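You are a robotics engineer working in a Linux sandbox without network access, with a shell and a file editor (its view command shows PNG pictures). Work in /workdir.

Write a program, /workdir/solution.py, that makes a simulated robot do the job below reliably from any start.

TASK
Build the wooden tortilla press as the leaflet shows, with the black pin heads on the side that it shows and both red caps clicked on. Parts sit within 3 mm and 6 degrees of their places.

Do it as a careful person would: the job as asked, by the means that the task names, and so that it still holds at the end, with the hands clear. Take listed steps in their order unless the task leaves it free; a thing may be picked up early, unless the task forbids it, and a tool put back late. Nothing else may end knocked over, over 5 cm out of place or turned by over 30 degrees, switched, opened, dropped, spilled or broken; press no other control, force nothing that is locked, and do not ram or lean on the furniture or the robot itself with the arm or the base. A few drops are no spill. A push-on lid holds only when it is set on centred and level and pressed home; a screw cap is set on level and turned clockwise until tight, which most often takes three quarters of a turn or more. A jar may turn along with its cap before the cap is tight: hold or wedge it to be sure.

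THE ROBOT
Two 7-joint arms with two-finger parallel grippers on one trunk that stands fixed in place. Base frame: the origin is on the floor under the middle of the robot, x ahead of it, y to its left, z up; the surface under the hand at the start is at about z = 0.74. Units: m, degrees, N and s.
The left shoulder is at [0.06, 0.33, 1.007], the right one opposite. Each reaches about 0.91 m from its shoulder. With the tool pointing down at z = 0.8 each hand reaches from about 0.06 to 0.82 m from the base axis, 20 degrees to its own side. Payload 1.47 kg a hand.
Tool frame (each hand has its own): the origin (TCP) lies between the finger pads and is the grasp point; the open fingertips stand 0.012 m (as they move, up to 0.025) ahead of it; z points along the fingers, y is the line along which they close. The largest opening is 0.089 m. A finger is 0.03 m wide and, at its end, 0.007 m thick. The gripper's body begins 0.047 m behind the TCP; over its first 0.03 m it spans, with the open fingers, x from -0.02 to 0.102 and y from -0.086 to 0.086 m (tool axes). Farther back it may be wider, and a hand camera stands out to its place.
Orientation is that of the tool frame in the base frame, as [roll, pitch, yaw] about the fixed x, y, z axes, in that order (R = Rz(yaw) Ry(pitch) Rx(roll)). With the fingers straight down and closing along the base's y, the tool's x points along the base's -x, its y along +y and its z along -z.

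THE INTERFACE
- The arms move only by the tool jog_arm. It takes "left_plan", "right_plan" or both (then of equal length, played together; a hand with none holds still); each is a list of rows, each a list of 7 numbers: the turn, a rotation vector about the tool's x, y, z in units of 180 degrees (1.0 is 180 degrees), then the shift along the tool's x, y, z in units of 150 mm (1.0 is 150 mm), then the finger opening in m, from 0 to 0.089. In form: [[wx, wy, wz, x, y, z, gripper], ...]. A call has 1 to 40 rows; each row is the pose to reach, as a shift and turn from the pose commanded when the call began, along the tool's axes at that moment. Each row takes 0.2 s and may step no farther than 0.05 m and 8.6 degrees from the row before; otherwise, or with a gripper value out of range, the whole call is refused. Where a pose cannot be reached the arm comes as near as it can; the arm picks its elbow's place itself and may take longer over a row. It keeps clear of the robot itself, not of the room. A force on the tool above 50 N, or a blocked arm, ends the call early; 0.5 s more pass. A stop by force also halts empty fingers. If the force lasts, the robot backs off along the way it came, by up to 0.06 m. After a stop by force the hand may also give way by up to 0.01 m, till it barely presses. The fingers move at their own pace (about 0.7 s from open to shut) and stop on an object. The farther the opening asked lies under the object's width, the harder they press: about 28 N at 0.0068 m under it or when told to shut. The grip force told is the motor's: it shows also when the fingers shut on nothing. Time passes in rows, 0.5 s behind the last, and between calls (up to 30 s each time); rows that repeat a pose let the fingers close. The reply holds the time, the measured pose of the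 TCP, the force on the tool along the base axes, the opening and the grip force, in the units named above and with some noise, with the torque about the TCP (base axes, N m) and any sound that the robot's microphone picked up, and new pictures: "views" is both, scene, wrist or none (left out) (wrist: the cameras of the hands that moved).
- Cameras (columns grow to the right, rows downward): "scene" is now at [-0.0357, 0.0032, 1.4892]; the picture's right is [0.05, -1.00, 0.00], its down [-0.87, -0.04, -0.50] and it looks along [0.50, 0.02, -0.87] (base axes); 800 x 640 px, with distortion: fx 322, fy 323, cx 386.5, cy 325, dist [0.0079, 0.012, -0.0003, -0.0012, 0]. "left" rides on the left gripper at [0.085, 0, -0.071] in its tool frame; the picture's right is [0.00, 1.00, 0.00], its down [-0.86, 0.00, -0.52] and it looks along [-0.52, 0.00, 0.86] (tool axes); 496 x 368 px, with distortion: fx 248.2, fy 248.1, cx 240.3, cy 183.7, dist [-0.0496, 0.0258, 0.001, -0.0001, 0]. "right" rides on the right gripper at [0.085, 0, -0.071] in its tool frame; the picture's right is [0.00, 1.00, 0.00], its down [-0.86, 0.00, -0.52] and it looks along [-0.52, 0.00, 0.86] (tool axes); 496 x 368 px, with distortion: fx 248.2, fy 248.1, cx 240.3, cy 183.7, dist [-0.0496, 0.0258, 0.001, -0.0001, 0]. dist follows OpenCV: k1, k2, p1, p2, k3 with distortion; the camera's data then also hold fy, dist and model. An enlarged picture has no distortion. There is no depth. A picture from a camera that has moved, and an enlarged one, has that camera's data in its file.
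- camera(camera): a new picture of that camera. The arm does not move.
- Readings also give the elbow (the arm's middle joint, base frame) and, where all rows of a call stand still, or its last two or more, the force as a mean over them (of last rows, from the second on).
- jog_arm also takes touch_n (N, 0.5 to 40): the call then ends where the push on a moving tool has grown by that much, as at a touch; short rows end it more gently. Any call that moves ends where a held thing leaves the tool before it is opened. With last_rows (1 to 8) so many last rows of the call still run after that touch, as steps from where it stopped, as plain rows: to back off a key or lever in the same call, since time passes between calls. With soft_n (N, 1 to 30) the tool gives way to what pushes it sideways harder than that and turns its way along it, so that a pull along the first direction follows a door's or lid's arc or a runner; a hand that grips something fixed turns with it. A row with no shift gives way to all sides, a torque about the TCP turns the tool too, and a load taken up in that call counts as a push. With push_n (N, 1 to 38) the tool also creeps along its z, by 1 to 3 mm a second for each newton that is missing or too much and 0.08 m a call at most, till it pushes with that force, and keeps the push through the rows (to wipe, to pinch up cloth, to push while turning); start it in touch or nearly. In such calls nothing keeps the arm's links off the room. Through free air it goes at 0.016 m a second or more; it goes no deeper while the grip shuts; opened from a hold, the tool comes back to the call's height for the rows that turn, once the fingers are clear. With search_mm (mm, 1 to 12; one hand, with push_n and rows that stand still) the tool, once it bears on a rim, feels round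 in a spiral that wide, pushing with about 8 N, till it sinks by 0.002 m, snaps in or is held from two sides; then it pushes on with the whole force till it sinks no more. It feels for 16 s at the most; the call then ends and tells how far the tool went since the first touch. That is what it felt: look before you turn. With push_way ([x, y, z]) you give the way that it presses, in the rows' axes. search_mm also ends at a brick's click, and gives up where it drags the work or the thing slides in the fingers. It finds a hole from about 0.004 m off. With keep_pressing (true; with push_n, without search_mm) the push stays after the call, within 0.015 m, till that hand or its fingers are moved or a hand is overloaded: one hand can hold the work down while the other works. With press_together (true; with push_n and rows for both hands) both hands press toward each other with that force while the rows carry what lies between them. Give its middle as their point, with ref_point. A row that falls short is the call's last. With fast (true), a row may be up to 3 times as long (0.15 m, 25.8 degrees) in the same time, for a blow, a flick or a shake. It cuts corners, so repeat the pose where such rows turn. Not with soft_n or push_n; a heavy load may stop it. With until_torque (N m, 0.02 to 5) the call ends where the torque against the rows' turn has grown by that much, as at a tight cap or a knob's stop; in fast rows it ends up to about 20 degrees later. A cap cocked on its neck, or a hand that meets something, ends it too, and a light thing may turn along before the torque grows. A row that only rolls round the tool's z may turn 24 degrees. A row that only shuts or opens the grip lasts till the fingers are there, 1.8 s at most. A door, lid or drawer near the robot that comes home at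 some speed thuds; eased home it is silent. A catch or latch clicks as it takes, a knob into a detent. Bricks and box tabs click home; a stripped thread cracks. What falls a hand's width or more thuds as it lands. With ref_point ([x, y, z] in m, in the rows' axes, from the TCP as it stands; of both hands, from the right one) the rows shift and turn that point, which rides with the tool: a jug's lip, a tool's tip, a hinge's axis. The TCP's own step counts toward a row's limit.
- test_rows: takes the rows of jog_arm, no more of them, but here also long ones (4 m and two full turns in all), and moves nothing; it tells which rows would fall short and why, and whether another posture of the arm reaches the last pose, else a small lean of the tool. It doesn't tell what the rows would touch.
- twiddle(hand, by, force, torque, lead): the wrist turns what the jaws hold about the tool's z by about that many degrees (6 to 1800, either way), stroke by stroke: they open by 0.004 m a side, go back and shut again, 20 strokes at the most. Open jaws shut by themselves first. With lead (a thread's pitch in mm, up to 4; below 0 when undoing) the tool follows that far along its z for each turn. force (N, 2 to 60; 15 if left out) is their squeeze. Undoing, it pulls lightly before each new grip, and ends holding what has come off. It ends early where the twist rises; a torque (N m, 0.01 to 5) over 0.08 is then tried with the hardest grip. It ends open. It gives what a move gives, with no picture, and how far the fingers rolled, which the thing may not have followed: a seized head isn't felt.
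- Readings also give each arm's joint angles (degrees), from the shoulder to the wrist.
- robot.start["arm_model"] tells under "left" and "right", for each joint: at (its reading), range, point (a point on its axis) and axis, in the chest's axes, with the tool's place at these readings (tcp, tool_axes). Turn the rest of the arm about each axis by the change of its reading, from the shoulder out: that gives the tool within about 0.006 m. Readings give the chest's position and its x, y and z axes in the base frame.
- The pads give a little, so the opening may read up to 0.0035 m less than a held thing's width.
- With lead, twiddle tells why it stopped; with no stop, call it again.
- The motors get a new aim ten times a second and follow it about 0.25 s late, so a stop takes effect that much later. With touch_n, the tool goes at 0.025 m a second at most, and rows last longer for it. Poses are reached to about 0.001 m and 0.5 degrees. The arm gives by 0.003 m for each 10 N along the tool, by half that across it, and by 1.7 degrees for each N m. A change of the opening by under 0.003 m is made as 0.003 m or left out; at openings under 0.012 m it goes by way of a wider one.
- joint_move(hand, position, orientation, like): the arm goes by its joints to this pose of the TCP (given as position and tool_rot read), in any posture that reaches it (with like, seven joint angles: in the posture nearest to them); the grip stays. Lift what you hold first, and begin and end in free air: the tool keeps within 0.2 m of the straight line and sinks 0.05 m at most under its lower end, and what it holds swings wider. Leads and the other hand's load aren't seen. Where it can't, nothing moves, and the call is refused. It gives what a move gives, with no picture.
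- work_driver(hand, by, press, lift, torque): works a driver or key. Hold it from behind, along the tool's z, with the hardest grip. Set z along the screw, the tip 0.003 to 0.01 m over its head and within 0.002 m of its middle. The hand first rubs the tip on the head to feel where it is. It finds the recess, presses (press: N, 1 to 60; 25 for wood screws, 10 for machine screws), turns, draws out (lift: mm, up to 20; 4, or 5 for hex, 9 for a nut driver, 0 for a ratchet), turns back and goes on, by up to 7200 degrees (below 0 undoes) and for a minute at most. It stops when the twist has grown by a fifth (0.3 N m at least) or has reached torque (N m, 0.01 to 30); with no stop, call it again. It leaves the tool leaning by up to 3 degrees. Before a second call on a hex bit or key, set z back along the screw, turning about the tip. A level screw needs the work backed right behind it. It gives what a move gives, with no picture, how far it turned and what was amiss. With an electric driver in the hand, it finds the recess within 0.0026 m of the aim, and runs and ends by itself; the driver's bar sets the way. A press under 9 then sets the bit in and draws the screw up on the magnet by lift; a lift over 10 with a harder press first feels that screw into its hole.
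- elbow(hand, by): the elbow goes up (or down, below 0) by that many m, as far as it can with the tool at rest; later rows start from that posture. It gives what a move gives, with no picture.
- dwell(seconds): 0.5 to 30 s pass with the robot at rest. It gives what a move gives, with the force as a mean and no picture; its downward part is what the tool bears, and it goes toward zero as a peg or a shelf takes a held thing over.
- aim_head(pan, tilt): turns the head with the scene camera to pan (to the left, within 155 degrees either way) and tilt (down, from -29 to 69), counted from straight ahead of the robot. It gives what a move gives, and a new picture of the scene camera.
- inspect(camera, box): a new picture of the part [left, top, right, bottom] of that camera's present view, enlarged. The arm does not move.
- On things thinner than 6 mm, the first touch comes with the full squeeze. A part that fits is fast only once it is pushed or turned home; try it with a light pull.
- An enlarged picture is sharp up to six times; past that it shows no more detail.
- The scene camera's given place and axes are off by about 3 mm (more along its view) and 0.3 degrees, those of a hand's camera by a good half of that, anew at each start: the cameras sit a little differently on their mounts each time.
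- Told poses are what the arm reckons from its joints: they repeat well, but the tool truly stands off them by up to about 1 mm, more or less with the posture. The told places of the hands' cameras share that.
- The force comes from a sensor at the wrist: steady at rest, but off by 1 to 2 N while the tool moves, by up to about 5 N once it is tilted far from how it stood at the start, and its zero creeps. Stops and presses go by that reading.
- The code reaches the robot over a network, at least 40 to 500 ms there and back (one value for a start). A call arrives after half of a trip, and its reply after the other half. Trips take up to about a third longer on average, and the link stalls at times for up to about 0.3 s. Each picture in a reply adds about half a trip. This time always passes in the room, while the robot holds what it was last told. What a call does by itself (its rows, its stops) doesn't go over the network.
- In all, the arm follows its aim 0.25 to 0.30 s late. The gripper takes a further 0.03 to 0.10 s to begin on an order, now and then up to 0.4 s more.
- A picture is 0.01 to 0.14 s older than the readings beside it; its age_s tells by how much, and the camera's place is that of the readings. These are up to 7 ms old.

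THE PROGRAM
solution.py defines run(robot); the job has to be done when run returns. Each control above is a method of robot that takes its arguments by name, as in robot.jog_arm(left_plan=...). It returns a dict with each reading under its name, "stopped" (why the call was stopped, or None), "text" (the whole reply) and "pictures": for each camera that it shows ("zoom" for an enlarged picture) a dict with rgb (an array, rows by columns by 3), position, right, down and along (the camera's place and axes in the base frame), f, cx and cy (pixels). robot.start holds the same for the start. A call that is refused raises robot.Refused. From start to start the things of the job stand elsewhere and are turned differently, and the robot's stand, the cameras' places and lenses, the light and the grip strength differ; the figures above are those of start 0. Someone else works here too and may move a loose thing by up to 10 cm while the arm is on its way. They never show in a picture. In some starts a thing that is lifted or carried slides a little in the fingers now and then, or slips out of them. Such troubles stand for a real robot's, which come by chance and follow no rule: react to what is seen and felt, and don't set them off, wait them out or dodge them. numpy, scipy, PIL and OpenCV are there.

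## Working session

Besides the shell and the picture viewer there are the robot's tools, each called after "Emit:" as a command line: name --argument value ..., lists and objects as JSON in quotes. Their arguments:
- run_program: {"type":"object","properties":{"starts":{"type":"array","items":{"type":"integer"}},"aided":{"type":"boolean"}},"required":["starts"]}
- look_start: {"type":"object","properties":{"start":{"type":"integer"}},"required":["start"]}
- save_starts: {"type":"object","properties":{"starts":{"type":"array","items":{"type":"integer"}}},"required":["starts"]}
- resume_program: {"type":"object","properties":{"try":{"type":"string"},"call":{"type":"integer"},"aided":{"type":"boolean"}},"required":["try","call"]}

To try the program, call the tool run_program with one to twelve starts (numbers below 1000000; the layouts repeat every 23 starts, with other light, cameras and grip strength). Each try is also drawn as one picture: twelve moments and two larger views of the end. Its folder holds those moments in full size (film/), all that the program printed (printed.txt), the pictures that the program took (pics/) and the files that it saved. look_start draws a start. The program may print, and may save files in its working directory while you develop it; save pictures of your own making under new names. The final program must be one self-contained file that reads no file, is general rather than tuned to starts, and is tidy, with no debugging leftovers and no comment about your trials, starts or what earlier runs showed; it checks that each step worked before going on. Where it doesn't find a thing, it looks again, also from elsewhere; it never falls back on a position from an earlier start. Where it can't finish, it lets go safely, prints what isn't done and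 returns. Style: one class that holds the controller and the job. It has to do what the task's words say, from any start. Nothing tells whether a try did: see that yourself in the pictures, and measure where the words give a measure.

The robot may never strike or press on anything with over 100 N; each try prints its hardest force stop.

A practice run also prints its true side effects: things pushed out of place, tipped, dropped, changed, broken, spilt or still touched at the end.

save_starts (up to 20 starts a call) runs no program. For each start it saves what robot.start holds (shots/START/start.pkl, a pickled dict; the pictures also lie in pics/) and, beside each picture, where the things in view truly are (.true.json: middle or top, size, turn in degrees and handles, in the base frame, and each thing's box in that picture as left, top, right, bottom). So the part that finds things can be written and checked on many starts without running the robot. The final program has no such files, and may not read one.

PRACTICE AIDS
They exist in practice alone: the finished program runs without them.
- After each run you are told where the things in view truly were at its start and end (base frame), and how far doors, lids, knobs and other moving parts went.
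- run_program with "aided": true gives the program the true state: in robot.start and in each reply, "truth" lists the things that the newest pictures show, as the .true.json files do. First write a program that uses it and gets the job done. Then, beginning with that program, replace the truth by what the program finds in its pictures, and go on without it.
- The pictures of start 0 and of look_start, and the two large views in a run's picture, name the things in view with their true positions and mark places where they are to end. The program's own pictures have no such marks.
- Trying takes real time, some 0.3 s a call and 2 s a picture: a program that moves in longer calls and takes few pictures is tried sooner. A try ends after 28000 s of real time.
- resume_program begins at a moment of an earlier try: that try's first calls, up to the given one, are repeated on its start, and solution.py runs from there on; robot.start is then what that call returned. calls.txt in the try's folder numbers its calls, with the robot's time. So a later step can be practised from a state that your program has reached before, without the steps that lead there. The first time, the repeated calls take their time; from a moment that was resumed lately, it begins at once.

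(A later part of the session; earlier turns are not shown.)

```bash
cd /workdir/dev; cat motion.py
```

```text
# The arm's links are what lies within GIRTH of these boxes (x, y, z ranges). Each is given in one
# of four frames: the upper arm's, the elbow's, the forearm's end's and the wrist's.
GIRTH = 46 * MM
LINK_FRAMES = [0, 0, 1, 1, 1, 2, 3, 3]
LINKS = np.array([((0, 0), (-10, 10), (0, 245)), ((12, 32), (-10, 28), (240, 275)),
                  ((0, 0), (-45, 45), (0, 0)), ((22, 62), (-25, 25), (20, 75)),
                  ((74, 78), (-3, 3), (55, 250)), ((0, 0), (-45, 8), (-110, 0)),
                  ((0, 76), (-5, 5), (-2, 2)), ((76, 76), (0, 0), (0, 60))]) * MM
DOWN = turn(Y, 180)
ROUNDS = 12


class PressBuilder:
    """The controller and the job."""

    def __init__(self, robot):
        self.robot = robot
        self.state = robot.start
        self.random = np.random.default_rng(0)
        self.things = []
        self.steps = leaflet_steps()
        self.seats = [seat for step in self.steps for seat in step]
        self.table = self.board = self.heights = None
        self.tried, self.surprises = [], []
        self.exits = {h: [] for h in HANDS}
        self.opening = {h: min(0.089, self.state[h + "_width"]) for h in HANDS}
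        self.load = dict.fromkeys(HANDS)
        self.arms = {h: self.read_arm(robot.start["arm_model"][h]) for h in HANDS}
        self.lenses = {name: dict(p) for name, p in robot.start["pictures"].items()}
        self.mounts = {h: inverse(self.tool(h)) @ self.camera_pose(self.lenses[h]) for h in HANDS}
        self.camera_errors = {name: np.eye(4) for name in self.lenses}
        self.table_tints, self.calibrated = {}, set()

    # ------------------------------------------------------------ readings

    def tool(self, hand):
        pose = shift(*self.state[hand + "_position"])
        pose[:3, :3] = Rotation.from_euler("xyz", self.state[hand + "_tool_rot"], True).as_matrix()
        return pose

    def joints(self, hand):
        return np.radians(self.state[hand + "_joint angles"])

    def force(self, hand):
        return np.array(self.state[hand + "_wrist_force"])

    def width(self, hand):
        return self.state[hand + "_width"]

    @staticmethod
    def need(condition, trouble):
        if not condition:
            raise RuntimeError(trouble)

    def take_in(self, reply):
        self.state = reply
        if "snap" in reply["text"]:
            for seat in self.seats:
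                seat.clicked = seat.kind == "cap" and bool(seat.guides[0].part)
        for hand, part in self.load.items():
            if part and self.width(hand) < part.width - 4 * MM:
                self.load[hand], self.things = None, self.others(part)
                raise RuntimeError(f"the {part.kind} slipped out of the fingers")
            if part:
                part.pose = self.tool(hand) @ part.in_hand
        self.need("leant on" not in reply["text"], "an arm touched something")
        return reply["stopped"]

    # ------------------------------------------------------------ arm model

    def read_arm(self, model):
        chest = frame(self.state["chest position"], *np.array(self.state["chest axes"])[1:])
        axes = unit(np.array(model["axis"]) @ chest[:3, :3].T)
        tool = shift(*model["tcp"])
        tool[:3, :3] = Rotation.from_matrix(np.array(model["tool_axes"]).T).as_matrix()
        return Record(at=np.radians(model["at"]), limits=np.radians(model["range"]), axes=axes,
                      points=carry(chest, np.array(model["point"])), tool=chest @ tool,
                      spins=np.cross(np.eye(3), axes[:, None]))

    def chain(self, hand, joints):
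        """For rows of joint angles: the tool's pose and each joint's point and axis."""
        arm = self.arms[hand]
        change = (joints - arm.at)[..., None, None]
        turns = np.eye(3) + np.sin(change) * arm.spins + (1 - np.cos(change)) * arm.spins @ arm.spins
        link = np.tile(np.eye(4), (len(joints), 1, 1))
        points, axes = np.empty((2, len(joints), 7, 3))
        for j in range(7):
            points[:, j] = link[:, :3, :3] @ arm.points[j] + link[:, :3, 3]
            axes[:, j] = link[:, :3, :3] @ arm.axes[j]
            link[:, :3, :3] = link[:, :3, :3] @ turns[:, j]
            link[:, :3, 3] = points[:, j] - link[:, :3, :3] @ arm.points[j]
        return link @ arm.tool, points, axes

    def solve(self, hand, poses, swivel=0.0, seeds=None):
        """Joint angles for tool poses with the third joint fixed, and the strain of each posture
        (inf where the pose is out of reach)."""
        arm = self.arms[hand]
        if seeds is None:
            way = poses[:, :3, 3] - 0.25 * poses[:, :3, 2] - arm.points[0]
            joints = np.tile([0, 0.2, swivel, 1.7, 0, 1.6, 0], (len(poses), 1))
            joints[:, 0] = np.arctan2(way[:, 1], way[:, 0]) * arm.axes[0, 2] - swivel
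        else:
            joints = seeds.copy()
        low, high = arm.limits.T + [[0.1], [-0.1]]
        low[[3, 5]], high[3] = np.radians([36, 25]), np.radians(168)
        miss, busy = np.ones(len(poses)), np.arange(len(poses))
        for count in range(40):
            tools, points, axes = self.chain(hand, joints[busy])
            twist = poses[busy, :3, :3] @ np.swapaxes(tools[:, :3, :3], 1, 2)
            if count == 0:
                local = np.swapaxes(tools[:, :3, :3], 1, 2) @ poses[:, :3, :3]
                roll = np.arctan2(local[:, 1, 0] - local[:, 0, 1], local[:, 0, 0] + local[:, 1, 1])
                joints[:, 6] += roll * (axes[:, 6] * tools[:, :3, 2]).sum(1)
                continue
            error = np.hstack([(poses[busy] - tools)[:, :3, 3],
                               0.3 * Rotation.from_matrix(twist).as_rotvec()])
            rates = np.concatenate([np.cross(axes, tools[:, None, :3, 3] - points), 0.3 * axes], 2)
            rates[:, 2] = 0
            gram = np.swapaxes(rates, 1, 2) @ rates + 1e-4 * np.eye(6)
            step = (rates @ np.linalg.solve(gram, error[..., None]))[..., 0]
            joints[busy] += step / np.maximum(1, np.abs(step).max(1, keepdims=True) / 0.4)
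            joints[:, :6] = np.clip(joints[:, :6], low[:6], high[:6])
            miss[busy] = length(error)
            busy = busy[miss[busy] > 2e-4]
            if not len(busy):
                break
        if seeds is None:
            joints[:, 6] = (joints[:, 6] + np.pi) % (2 * np.pi) - np.pi
        degrees = np.degrees(joints)
        near_end = [(65 - degrees[:, 3]) / 15, (degrees[:, 3] - 150) / 12, (45 - degrees[:, 5]) / 15,
                    (degrees[:, 5] - 155) / 15, (np.abs(degrees[:, 6]) - 160) / 8,
                    (np.abs(degrees[:, 4]) - 60) / 45]
        strain = (np.maximum(near_end, 0) ** 2).sum(0) + np.abs(joints[:, 2])
        return joints, np.where((miss < 1e-3) & (np.abs(joints[:, 6]) < high[6]), strain, np.inf)

    def link_boxes(self, hand, joints):
        tools, points, axes = self.chain(hand, joints)

        def link(origin, z, toward):
            return frame(origin, unit(np.cross(z, toward - origin)), z)

        along = axes[:, 4] * np.sign((axes[:, 4] * (points[:, 4] - points[:, 3])).sum(1))[:, None]
        wrist = link(points[:, 5], tools[:, :3, 2], points[:, 6])
        links = np.stack([link(points[:, 1], unit(points[:, 2] - points[:, 1]), points[:, 3]),
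                          link(points[:, 3], along, points[:, 4]),
                          frame(points[:, 5], axes[:, 5], along), wrist], 1)
        poses, halves = box_set(LINKS)
        return links[:, LINK_FRAMES] @ poses, halves

    def body(self, hand):
        """The arm with its gripper as it stands, as a thing."""
        links, link_halves = self.link_boxes(hand, self.joints(hand)[None])
        poses, halves = box_set(hand_boxes(min(self.width(hand) + 3 * MM, 0.089)))
        return Record(kind="arm", pose=np.eye(4), hand=hand, shape=Record(
            poses=np.concatenate([self.tool(hand) @ poses, links[0]]),
            halves=np.concatenate([halves, link_halves + GIRTH])))

    # ------------------------------------------------------------ room to move

    def obstacles(self, hand, without=()):
        """The boxes that a hand has to keep off, grown by a margin that suits each."""
        other = HANDS[hand == "left"]
        margins = {"leaflet": 8, "arm": 6}
        things = [t for t in self.things if t is not self.load[hand]
                  and not any(t is w for w in without)] + [self.body(other)]
        poses, halves = solids(things)
        built = [id(seat.part) for seat in self.seats]
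        halves = halves + MM * np.repeat([margins.get(t.kind, 0.7 if id(t) in built else 1.5) for t in things],
                                         [len(t.shape.halves) for t in things])[:, None]
        right, left = (-0.75, 0.75) if self.table is None else self.table.sides + [-0.1, 0.1]
        x, y = self.arms[other].points[0, :2]
        room = [((-1, 2), (-2, 2), (0, TABLE)), ((-1, 2), (left, 2), (0, 3)),
                ((-1, 2), (-2, right), (0, 3)), ((-0.2, 0.07), (-0.07, 0.07), (0, 1.6)),
                ((x - 0.08, x + 0.08), (y - 0.1, y + 0.1), (0, 1.09))]
        if not self.things:
            room.append(((0.2, 1), (-1, 1), (0, 1.015)))
        room_poses, room_halves = box_set(np.array(room))
        return np.concatenate([poses, room_poses]), np.concatenate([halves, room_halves])

    def hand_room(self, hand, tools, opening, obstacles):
        """The gap round the gripper at these tool poses, less a margin behind the fingertips."""
        poses, halves = box_set(hand_boxes(opening))
        halves[4:] += 3 * MM
        x, y = self.arms[hand].points[0, :2]
        column = box_set(np.array([((x - 0.08, x + 0.08), (y - 0.09, y + 0.09), (0, 1.09))]))
        return clearance(tools[:, None] @ poses, halves,
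                         *[np.concatenate(pair) for pair in zip(obstacles, column)])

    def arm_room(self, hand, joints, obstacles):
        return clearance(*self.link_boxes(hand, joints), *obstacles, 0.035 + GIRTH) - GIRTH - 5 * MM

    def path_room(self, hand, joints, obstacles):
        tools = self.chain(hand, joints)[0]
        room = np.minimum(self.hand_room(hand, tools, self.width(hand), obstacles),
                          self.arm_room(hand, joints, obstacles))
        part = self.load[hand]
        if part:
            poses = tools[:, None] @ part.in_hand @ part.shape.poses
            room = np.minimum(room, clearance(poses, part.shape.halves, *obstacles))
        return room

    def route(self, hand, goal):
        """Postures that lead to the goal in straight joint moves through free air, or None."""
        start, obstacles = self.joints(hand), self.obstacles(hand)
        ends = self.path_room(hand, np.array([start, goal]), obstacles)
        wanted = min(0.02, ends.min() - 2 * MM)

        def lifted(joints):
            lifts = [joints + np.radians([0, -up, 0, fold, 0, up - fold, 0]) for up, fold in
                     ((8, 0), (16, 0), (26, 0), (38, 0), (30, 25), (50, 0), (50, 35), (70, 50))]
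            limits = self.arms[hand].limits
            return [np.clip(q, limits[:, 0] + 0.1, np.minimum(limits[:, 1] - 0.1, 3)) for q in lifts]

        verdicts = {}

        def free(a, b):
            key = a.tobytes() + b.tobytes()
            if key not in verdicts:
                count = int(np.abs((b - a) * [1, 1, 1, 1, 0.6, 0.6, 0.3]).max() / 0.03) + 2
                verdicts[key] = self.path_room(hand, np.linspace(a, b, count), obstacles).min()
            return verdicts[key] >= wanted

        firsts, lasts = lifted(start), lifted(goal)
        ways = [[]] + [[v] for v in firsts + lasts + lifted((start + goal) / 2)]
        ways += [[v, w] for v in firsts for w in lasts]
        ways = [[start] + way + [goal] for way in ways]
        ways.sort(key=lambda way: length(np.diff(way, axis=0)[:, :6]).sum() + 0.1 * len(way))
        for way in ways:
            legs = list(zip(way, way[1:]))
            if all(free(*leg) for leg in [legs[0]] + legs[:0:-1]):
                return way[1:]
        return None

    # ------------------------------------------------------------ moves

    def swing(self, hand, goal):
        """One straight move of the joints, cut in two where it is long or would swing wide."""
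        start = self.joints(hand)
        tools = self.chain(hand, np.linspace(start, goal, 11))[0]
        path, widest = tools[:, :3, 3], np.abs(goal - start).max()
        if (widest < 2.5 and length(path - np.linspace(path[0], path[-1], 11)).max() < 0.12
                and path[:, 2].min() > path[[0, -1], 2].min() - 0.03):
            angles = Rotation.from_matrix(tools[-1, :3, :3]).as_euler("xyz", True)
            try:
                return not self.take_in(self.robot.joint_move(
                    hand=hand, position=path[-1].tolist(), orientation=angles.tolist(),
                    like=np.degrees(goal).tolist()))
            except self.robot.Refused:
                if widest < 0.5:
                    return False
        return self.swing(hand, (start + goal) / 2) and self.swing(hand, goal)

    def travel(self, hand, goal):
        """Takes the arm to a posture through free air."""
        if np.abs(goal - self.joints(hand)).max() < 0.06:
            return self.jog(hand, self.chain(hand, goal[None])[0][0])
        way = self.route(hand, goal)
        return way is not None and all(self.swing(hand, joints) for joints in way)

    def jog(self, hand, goal, step=0.02, rest=0, **options):
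        """A straight move of the tool in rows of this length; tells whether it got there."""
        while True:
            way = between(self.tool(hand), goal)
            count = int(np.ceil(max(length(way[:3]) / step, length(way[3:]) / 0.1, 1)))
            shares = (list(range(1, count + 1)) + [count] * rest)[:40]
            row = np.concatenate([way[3:] / np.pi, way[:3] / 0.15]) / count
            plan = [(row * k).tolist() + [self.opening[hand]] for k in shares]
            stopped = self.take_in(self.robot.jog_arm(**{hand + "_plan": plan}, **options))
            if stopped or count <= 40 or "out of reach" in self.state["text"]:
                return not stopped and length((goal - self.tool(hand))[:3, 3]) < 3 * MM

    def set_fingers(self, hand, opening):
        self.opening[hand] = float(np.clip(opening, 0, 0.089))
        plan = [[0.0] * 6 + [self.opening[hand]]] * 2
        self.take_in(self.robot.jog_arm(**{hand + "_plan": plan}))

    def park(self, hand):
        side = np.sign(self.arms[hand].points[0, 1])
        pose = shift(0.29, 0.45 * side, 1.15) @ turn(Z, 90 * side) @ DOWN
        goal = self.solve(hand, pose[None])[0][0]
        return (length((pose - self.tool(hand))[:3, 3]) < 0.01 or self.travel(hand, goal)
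                or self.tool(hand)[2, 3] > 1.05 and self.swing(hand, goal))

    def postures(self, hand, tools, opening, obstacles, offsets=()):
        """Joint angles and costs (inf where it can't be done) for working at these tool poses.
        The hand must also have room and reach at the offsets from them; the angles are those at
        the last offset."""
        stations = [np.zeros(3), *offsets]
        wrists = tools[:, :3, 3] - 0.247 * tools[:, :3, 2] - self.arms[hand].points[0]
        depth = (wrists * tools[:, :3, 2]).sum(1)
        aside = np.sqrt(np.maximum(length(wrists) ** 2 - depth ** 2, 0)) - 0.076
        costs = np.where(np.hypot(depth, aside) < 0.648, 0.0, np.inf)
        for offset in stations:
            live = np.flatnonzero(costs < np.inf)
            room = self.hand_room(hand, shift(*offset) @ tools[live], opening, obstacles)
            tight = np.where(room > 0.8 * MM, np.maximum(1 - room / 0.008, 0) ** 2, np.inf)
            costs[live] = np.maximum(costs[live], tight)
        joints, strains = np.zeros((len(tools), 7)), np.full(len(tools), np.inf)
        for swivel in (0.0, 0.5, -0.5):
            live = np.flatnonzero((costs < np.inf) & (strains == np.inf))
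            found, worst = None, np.zeros(len(live))
            for offset in stations[:1] + stations[1:][-1:]:
                if not len(live):
                    break
                found, strain = self.solve(hand, shift(*offset) @ tools[live], swivel, found)
                good = (strain < np.inf) & (self.arm_room(hand, found, obstacles) > 0)
                live, found, worst = live[good], found[good], np.maximum(worst, strain)[good]
            if len(live):
                joints[live], strains[live] = found, worst
        return joints, costs + strains

    def viewpoint(self, hand, target, sights, distances):
        """Brings a hand's camera to look at a point along one of the sights (the first is the
        best), with nothing in between."""
        cameras, ranks = [], []
        for (rank, sight), (far, distance) in itertools.product(enumerate(sights),
                                                                enumerate(distances)):
            sight = unit(sight)
            base = frame(target - distance * sight, unit(np.cross(sight, [0.02, 1, 0.01])), sight)
            cameras += [base @ turn(Z, roll) for roll in range(0, 360, 30)]
            ranks += [0.2 * rank + 0.3 * far] * 12
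        cameras = np.array(cameras)
        tools = cameras @ inverse(self.mounts[hand])
        joints, costs = self.postures(hand, tools, self.width(hand), self.obstacles(hand))
        costs += ranks + 0.1 * np.abs(joints[:, 6] - self.joints(hand)[6])
        others = [self.body(HANDS[hand == "left"])] + [t for t in self.things if t.kind == "leaflet"]
        tries = 0
        for k in np.argsort(costs):
            if costs[k] == np.inf or tries == 4:
                break
            if ray_entries(cameras[k, :3, 3], target[None], *solids(others)).min() < 1:
                continue
            if self.path_room(hand, joints[k:k + 1], self.obstacles(hand))[0] < 0.015:
                continue
            tries += 1
            if self.travel(hand, joints[k]):
                return True
        return False

    # ------------------------------------------------------------ pictures

    @staticmethod
    def camera_pose(picture):
        along = unit(picture["along"])
        return frame(picture["position"], unit(np.cross(along, picture["right"])), along)
```

```bash
cd /workdir/dev; cat vision.py
```

```text
    def shoot(self, camera, points=None, margin=0.02):
        """A view of the points with a margin round them, or of all that the camera sees."""
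        lens = self.lenses[camera]
        size = np.array(lens["rgb"].shape[1::-1])
        low, high = 0 * size, size
        if points is not None:
            pose = self.tool(camera) @ self.mounts[camera] if camera in HANDS else self.camera_pose(lens)
            pixels, depths = project(Record(pose=pose, f=lens["f"], centre=[lens["cx"], lens["cy"]]), points)
            reach = margin * lens["f"] / np.maximum(depths, 0.06)[:, None]
            low = np.clip((pixels - reach).min(0), 0, 0.8 * size)
            high = np.clip((pixels + reach).max(0), low + 0.2 * size, size)
        reply = self.robot.inspect(camera=camera, box=[int(edge) for edge in (*low, *high)])
        return self.make_view(camera, reply["pictures"]["zoom"])

    def make_view(self, camera, picture):
        pose = self.camera_pose(picture) @ self.camera_errors[camera]
        view = Record(camera=camera, pose=pose, f=picture["f"], rgb=picture["rgb"],
                      centre=np.array([picture["cx"], picture["cy"]]),
                      light=np.log(picture["rgb"].astype(np.float32) + 16),
                      arms=[self.body(hand) for hand in HANDS])
        levels = cv2.GaussianBlur(view.rgb.astype(np.float32), (0, 0), 1.0)
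        if camera not in self.table_tints:
            x, y, _ = np.moveaxis(on_plane(view, pixel_grid(view), TABLE), -1, 0)
            tint = tints(unburn(levels[(x > 0.25) & (x < 0.85) & (np.abs(y) < 0.6)]))
            dim, middling = np.percentile(tint[:, 2], [25, 35])
            tint = tint[(tint[:, 2] > min(dim, 5.3)) & (tint[:, 2] < max(middling, 5.55))]
            greenest = tint[:, 0] < np.percentile(tint[:, 0], 15) + 0.09
            self.table_tints[camera] = np.median(tint[greenest], 0)
        view.says = np.tensordot(EVIDENCE, colour_shares(levels, self.table_tints[camera]), 1)
        return view

    def calibrate(self, view):
        """Learns how a hand's camera sits on its mount from where it shows the open fingers."""
        hand = view.camera
        tool = view.pose @ inverse(self.mounts[hand] @ self.camera_errors[hand])
        fingers = Record(kind="open fingers", shape=SHAPES["open fingers"], pose=tool.copy())
        view.arms = []
        fit_edges([view], [freedom([fingers], tool, 2, 0.01)], [], self.random)
        if fingers.support > 0.35:
            self.camera_errors[hand] = (inverse(tool @ self.mounts[hand]) @ tool
                                        @ inverse(fingers.pose) @ view.pose)
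        return fingers.support > 0.35

    def find_table(self, view):
        green = cv2.morphologyEx(np.uint8(view.says[GREEN] > 0.5), cv2.MORPH_OPEN, np.ones((7, 7)))
        _, labels, stats, _ = cv2.connectedComponentsWithStats(green)
        sizes = stats[:, cv2.CC_STAT_AREA] * (np.arange(len(stats)) > 0)
        points = on_plane(view, pixel_grid(view)[(sizes > 0.25 * sizes.max())[labels]], TABLE)
        middle, size, angle = cv2.minAreaRect(points[:, :2].astype(np.float32))
        pose = shift(*middle, TABLE) @ turn(Z, angle)
        self.table = Record(pose=pose, half=np.array(size) / 2,
                            sides=np.array([points[:, 1].min(), points[:, 1].max()]))

    def inside_table(self, points):
        """How far points lie within the table's edges."""
        local = carry(inverse(self.table.pose), points)
        return (self.table.half - np.abs(local[..., :2])).min(-1)

    # ------------------------------------------------------------ finding things

    def weigh(self, view):
        """What each pixel says for or against a new thing of each colour."""
        view.evidence = np.where(view.open, view.says, np.minimum(view.says, 0))
        view.evidence[:, ~view.on_table] *= 0.15

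    def settle(self, kind, lie, spots, bare=False):
        """Poses of a thing that lies a certain way at spots (x, y, turn), on what is there."""
        shape = SHAPES[kind]
        poses = frame(spots * [1, 1, 0], np.stack([-np.sin(spots[:, 2]), np.cos(spots[:, 2]),
                                                   0 * spots[:, 2]], -1), Z)
        under = carry(lie, shape.skin[shape.normal @ lie[2, :3] < -0.8])
        under = under[::len(under) // 40 + 1]
        cells = np.clip(np.rint((carry(poses, under)[..., :2] + 1.2) / 0.004).astype(int), 0, 599)
        ground = np.full(cells.shape[:2], TABLE) if bare else self.heights[cells[..., 1], cells[..., 0]]
        middle = carry(lie, shape.middle[None])[0]
        slopes = SLOPES if kind in GRIPS and not bare else SLOPES[:1]
        rises = (ground[:, None] - under[:, 2] - slopes @ (under - middle)[:, :2].T).max(2)
        best = (rises + 2 * MM * slopes.any(1)).argmin(1)
        poses[:, 2, 3] = rises[np.arange(len(best)), best]
        tilts = np.tile(np.eye(4), (len(best), 1, 1))
        tilts[:, :3, :3] = Rotation.from_rotvec(slopes[best] @ np.array([-Y, X])).as_matrix()
        return poses @ shift(*middle) @ tilts @ shift(*-middle) @ lie

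    def guesses(self, views, kind, lie):
        """The likeliest few poses for a thing of this kind that lies this way."""
        shape = SHAPES[kind]
        colour, size = shape.colours[0], shape.halves.max()
        count = 5 if kind == "leaflet" else 3
        anchor = carry(lie, shape.poses[0, None, :3, 3])[0]
        low = carry(lie, shape.skin)[:, 2].min()
        seeds = []
        for view in views:
            pixels = np.argwhere(view.evidence[colour] * view.on_table > 0.4)[:, ::-1]
            if len(pixels):
                heights = TABLE + anchor[2] - low + self.random.choice([0, 0, 0.025], 500)
                seeds.append(on_plane(view, self.random.choice(pixels, 500), heights))
        if not seeds:
            return []
        spots = np.vstack(seeds)
        spin = 0 if kind == "cap" and abs(lie[2, 2]) > 0.9 else 1.5
        spots[:, 2] = self.random.uniform(0, 4.2 * spin, len(spots))
        for scale in (0.3, 0.2, 0.12, 0.07, 0.04, 0):
            poses = self.settle(kind, lie, spots)
            scores = colour_match(views, shape, poses, 150 if scale < 0.1 else 60)[0]
            scores[self.inside_table(spots) < -0.005] = -np.inf
            best = []
            while len(best) < 2 * count and scores.max() > -np.inf:
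                best.append(scores.argmax())
                apart = spots - spots[best[-1]]
                scores[(length(apart[:, :2]) < 0.5 * size) & (np.cos(apart[:, 2]) > 0.85)] = -np.inf
            steps = self.random.standard_normal((len(best), 70, 3)) * [size, size, spin] * scale
            steps[:, 0] = 0
            spots = (spots[best][:, None] + steps).reshape(-1, 3)
        return [Record(kind=kind, shape=shape, pose=poses[k]) for k in best[:count]]

    def lying_freedom(self, thing, mm, degrees, tilt=0.4):
        """A thing on the table can slide and turn; one that leans can tilt a good deal, too."""
        middle = carry(thing.pose, thing.shape.middle[None])[0]
        up = thing.pose[2, :3]
        if np.abs(up).max() < 0.998 and not (thing.kind in ("pin", "cap") and abs(up[2]) < 0.05):
            tilt = min(mm, 2.5)
        return freedom([thing], shift(*middle), (mm, mm, min(2.5 * tilt, 3)), (tilt, tilt, degrees))

    def rate(self, views, things):
        for thing in things:
            score, seen = colour_match(views, thing.shape, thing.pose[None], 999)
            thing.score, thing.seen = score[0], seen[0]
        return sorted((t for t in things if t.score > 0.15 * t.seen), key=lambda t: -t.score)

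    def adopt(self, views, thing):
        """Takes a thing into the picture of the table."""
        self.things.append(thing)
        for view in views:
            paint(view, [thing], 2.5 * MM)
            self.weigh(view)
        if thing.kind != "leaflet":
            for points in corners(*solids([thing])):
                top = points[:, 2].max() - (5 * MM if thing.kind == "rest" else 0)
                cells = cv2.convexHull(np.rint((points[:, :2] + 1.2) / 0.004).astype(np.int32))
                foot = cv2.fillConvexPoly(np.zeros(self.heights.shape, np.float32), cells, top)
                self.heights = np.maximum(self.heights, cv2.erode(foot, np.ones((3, 3))))

    def find(self, views, kinds, known):
        """Finds things of these kinds, the clearest first, and returns the kinds that are left.
        What is known from before is preferred where the pictures still bear it out."""
        kinds = list(kinds)
        while kinds:
            found = self.rate(views, [guess for kind in sorted(set(kinds)) for lie in LIES[kind]
                                      for guess in self.guesses(views, kind, lie)])[:9]
            found += [turned(best, Z, angle) for best in found[:1] for angle in (90, 180, 270)]
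            familiar = [turned(thing, Z, 0) for thing in known if thing.kind in kinds]
            found = self.rate(views, found + familiar)
            found = [t for t in found if t.score > (0.4 if t.kind == "leaflet" else 0.65) * found[0].score]
            for thing in found:
                size = thing.shape.halves.max()
                for mm in (25, 6) if thing.kind == "leaflet" else (3 + 30 * size,):
                    fit_edges(views, [self.lying_freedom(thing, mm, min(12, 1 + 0.25 / size))],
                              self.things, self.random)
            found = [t for t in self.rate(views, found)
                     if t.support > (0.45 if t.kind == "leaflet" else 0.3)]
            if not found:
                break
            thing = max(found, key=lambda t: t.score * (0.1 + t.support) * (5 + t.pose[2, 2])
                        * (1.2 if any(t is f for f in familiar) else 1))
            self.adopt(views, thing)
            kinds.remove(thing.kind)
        return kinds

    def review_seats(self, views):
        """Measures the press and checks which seats of the latest steps are really filled."""
        due = next((k for k, step in enumerate(self.steps) if not all(s.part for s in step)), None)
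        latest = self.steps[-1:] if due is None else self.steps[max(due - 1, 0):due + 1]
        hoped = [seat for seat in latest[-1] if not seat.part and seat.kind not in ("lid", "lever")]
        if self.seated():
            self.measure_press(views, 5, 2)
        if self.tried:
            for seat in hoped:
                seat.part = Record(kind=seat.kind, shape=SHAPES[seat.kind])
            self.measure_press(views, 1, 0.5)
        for seat in [seat for step in latest for seat in step if seat.part]:
            part = seat.part
            self.rate(views, [part])
            self.note("review", seat.kind, part.shown, round(part.support, 2), round(part.score / (part.seen + 1), 2))
            if any(seat is s for s in hoped):
                there = part.shown > 30 and part.support > 0.4 and part.score > 0.4 * part.seen
            else:
                there = part.shown < 30 or part.support > 0.25
            if not there:
                seat.part, seat.clicked, seat.seen = None, False, seat.pose

    def explain(self, views, known=()):
        """Works out afresh what is where, and returns the kinds that are not to be seen. The first
        view is the wide one, which serves only for the leaflet."""
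        self.things, self.heights = [], np.full((600, 600), TABLE)
        for view in views:
            pixels = pixel_grid(view)
            view.ways, view.depth = np.float32(rays(view, pixels)), np.full(pixels.shape[:2], np.inf)
            view.on_table = self.inside_table(on_plane(view, pixels, TABLE)) > 0.004
            view.open = np.ones(view.says.shape, bool)
            paint(view, view.arms, 0)
            self.weigh(view)
        missing = self.find(views, ["leaflet"], known)
        views = views[1:]
        missing += self.find(views, ["board"], known)
        if "board" not in missing:
            board = self.things[-1]
            if self.board and board.pose[:3, 0] @ self.board.pose[:3, 0] < 0:
                board.pose = board.pose @ turn(Z, 180)
            self.board = board
            self.review_seats(views)
            for seat in self.seated():
                self.adopt(views, seat.part)
        held = [part for part in self.load.values() if part]
        placed = [thing.kind for thing in self.seated() + held]
        for kinds in map(list, LOOSE_THINGS):
            for kind in placed:
                if kind in kinds:
                    kinds.remove(kind)
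            missing += self.find(views, kinds, known)
        self.things += held
        return missing

    def align(self, scenes, close_views):
        """Learns the scene camera's error from the hands' views of the same things."""
        before = scenes[0].pose
        things = [t for t in self.things if t.kind != "leaflet"]
        rest = [t for t in self.things if t.kind == "leaflet"]
        fit_edges(close_views, [freedom(things + scenes, self.board.pose, (7, 7, 0.1), (0.01, 0.01, 0.4))],
                  rest, self.random)
        fit_edges(scenes[1:] + close_views, [self.lying_freedom(t, 2, 2, 0.2) for t in things]
                  + [freedom(scenes, scenes[0].pose, 3, 0.3)]
                  + [freedom([v], v.pose, 0.5, 0.15) for v in close_views], rest, self.random)
        self.camera_errors["scene"] = self.camera_errors["scene"] @ inverse(before) @ scenes[0].pose

    def overlook(self, x, y):
        """A hand's view down on this place, as a list, which is empty where neither hand gets one."""
        for hand in HANDS if y > self.board.pose[1, 3] else HANDS[::-1]:
            sights = [(lean, 0, -1) for lean in (0, 0.2, 0.4, 0.7, -0.3)]
            if not self.load[hand] and self.viewpoint(hand, np.array([x, y, TABLE]), sights, (0.36, 0.3)):
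                if hand not in self.calibrated:
                    pads = carry(self.tool(hand), np.array([(15, -53, 11), (-15, 53, -20)]) * MM)
                    if self.calibrate(self.shoot(hand, pads, 0.008)):
                        self.calibrated.add(hand)
                view = self.shoot(hand)
                self.need(self.park(hand), "the arm found no way back")
                return [view]
        return []

    def survey(self):
        """Finds everything, with the scene camera and from above with the hands' cameras."""
        known = self.others(*[seat.part for seat in self.seats], *self.load.values())
        for tilt in (53, 45, 62):
            self.take_in(self.robot.aim_head(pan=0, tilt=tilt))
            self.lenses["scene"] = self.state["pictures"]["scene"]
            scenes = [self.shoot("scene")]
            self.find_table(scenes[0])
            x, y = self.table.pose[:2, 3]
            scenes += [self.shoot("scene", np.array([(x + a, y + b * side, TABLE) for a in (-0.33, 0.33)
                                                     for b in (0, 0.58)]), 0.03) for side in (1, -1)]
            if not {"board", "leaflet"} & set(self.explain(scenes, known)):
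                break
        else:
            raise RuntimeError("the board or the leaflet is not to be seen")
        middle = self.board.pose[:2, 3] + bool(known) * self.random.uniform(-0.06, 0.06, 2)
        views = self.overlook(*middle + [0, 0.25]) + self.overlook(*middle - [0, 0.25])
        if "scene" not in self.calibrated:
            self.align(scenes, views)
            self.calibrated.add("scene")
        views, self.surprises = views + self.surprises, []
        places = [(x + a, y + b) for b in (0.12, -0.12, 0.42, -0.42) for a in (-0.17, 0.17)]
        crowd = np.median([thing.pose[1, 3] for thing in self.things])
        places.sort(key=lambda place: abs(place[1] - crowd))
        while (missing := self.explain(scenes + views, known)) and places:
            views += self.overlook(*places.pop(0)) + self.overlook(*places.pop(0))
        self.need(not {"board", "leaflet"} & set(missing), "the board or the leaflet is lost")
        if not self.seated():
            pins = [t.pose[:3, 3] for t in self.things if t.kind in ("pin", "rest")]
            if pins and carry(inverse(self.board.pose), np.array(pins))[:, 1].mean() > 0:
                self.board.pose = self.board.pose @ turn(Z, 180)
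        return scenes + views

    # ------------------------------------------------------------ measuring at close range

    def seated(self):
        return [seat for seat in self.seats if seat.part]

    def others(self, *things):
        return [t for t in self.things if not any(t is u for u in things)]

    def move_press(self, pose):
        self.board.pose = pose
        for seat in self.seated():
            seat.part.pose = pose @ seat.pose

    def measure_press(self, views, mm, degrees, doubtful=None):
        """Fits the board with the parts in it. These have a little play, the doubtful one more.
        Returns the share of the press's edge points that was found, and their number."""
        parts, plays = [self.board], []
        for seat in self.seated():
            seat.part.pose = self.board.pose @ seat.pose
            play = (2, 2) if seat is doubtful else PLAY[seat.kind]
            plays.append(freedom([seat.part], seat.part.pose, *play))
            parts.append(seat.part)
        whole = freedom(parts, self.board.pose, (mm, mm, 0.8), (0.12, 0.12, degrees))
        fit_edges(views, [whole, *plays], self.others(*parts), self.random)
        for seat in self.seated():
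            seat.seen = inverse(self.board.pose) @ seat.part.pose
        self.move_press(self.board.pose)
        shown = sum(part.shown for part in parts)
        return sum(part.support * part.shown for part in parts) / max(shown, 1), shown

    def grip_freedom(self, hand, mm, degrees):
        """A held part can slide and turn between the pads, but stays flat against them."""
        pads = self.tool(hand) @ shift(0, 0, 15 * MM)
        return freedom([self.load[hand]], pads, (mm, 0.6, mm), (0.25, degrees, 0.25))

    def measure_load(self, hand):
        """Finds how the part sits in the fingers; it may have slid down or turned there."""
        part, tool = self.load[hand], self.tool(hand)
        sinking = unit(tool[:3, 1] * tool[2, 1] - Z)
        near = [(0, 0.6, 0.6, 0), (0, 3, 4, 0.08), (0, 7, 10, 0.14)]
        far = [(slide * MM, 5, 12, 0.16) for slide in (9, 18, 27, 36)]
        fits = []
        for guesses in (near, far):
            start = tool @ part.in_hand
            box = corners(start @ part.shape.poses, part.shape.halves).reshape(-1, 3)
            view = self.shoot(hand, np.vstack([box, box + guesses[-1][0] * sinking]), 0.012)
            for slide, mm, degrees, handicap in guesses:
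                part.pose = shift(*slide * sinking) @ start
                fit_edges([view], [self.grip_freedom(hand, mm, degrees)], [], self.random)
                usual = fits[0].shown if fits else part.shown
                merit = (part.support - 0.3) * min(part.shown / max(usual, 20), 1.2) - handicap
                fits.append(Record(merit=merit, pose=part.pose, shown=part.shown))
            best = max(fits, key=lambda fit: fit.merit)
            if best.merit > 0.25:
                break
        if best.merit > 0:
            part.in_hand = inverse(tool) @ best.pose
        part.pose = tool @ part.in_hand
        self.note("load", part.kind, [round(f.merit, 2) for f in fits], between(inverse(part.grip), part.in_hand))

    def look_at_seat(self, hand, seat, mm, degrees, doubtful=None):
        """Measures the press round a seat with the camera of the hand that works there; False if
        the picture shows that it isn't where it was."""
        pose = self.board.pose @ seat.pose
        whole = seat.kind in ("lid", "lever")
        near = carry(pose, np.array([(0, 0, 24 * MM if "post" in seat.kind else 0)]))
        view = self.shoot(hand, None if whole else near, 0.055)
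        before = self.board.pose
        support, shown = self.measure_press([view], mm, degrees, doubtful)
        self.note("press", round(support, 2), between(before, self.board.pose), [(t.kind[:3], t.shown, round(t.support, 2)) for t in [self.board] + [s.part for s in self.seated()] if t.shown])
        if support * min(shown / 20, 1) < 0.3:
            self.move_press(before)
        return support > 0.3 or shown < 30

    def look_at_part(self, hand, part, mm):
        """Measures a loose part from close by; False if it turns out to lie the other way round."""
        view = self.shoot(hand, corners(*solids([part])).reshape(-1, 3), 0.012 + 3 * mm * MM)
        degrees = 0.01 if part.kind == "cap" and abs(part.pose[2, 2]) > 0.7 else mm
        ways = [turned(part, Z, 0)]
        if part.kind == "cap":
            ways.append(turned(part, Z if degrees == mm else X, 180))
            degrees *= 3
        for way in ways:
            fit_edges([view], [self.lying_freedom(way, mm, degrees)], self.others(part), self.random)
        best = ways[-1] if ways[-1].support > ways[0].support + 0.05 else ways[0]
        self.note("part", part.kind, [round(w.support, 2) for w in ways], best.shown, between(part.pose, best.pose))
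        if best.shown < 10 or best.support < 0.4:
            self.surprises, self.things = [view], self.others(part)
            raise RuntimeError(f"the {part.kind} is not where it was")
        part.pose = best.pose
        return best is ways[0]
```

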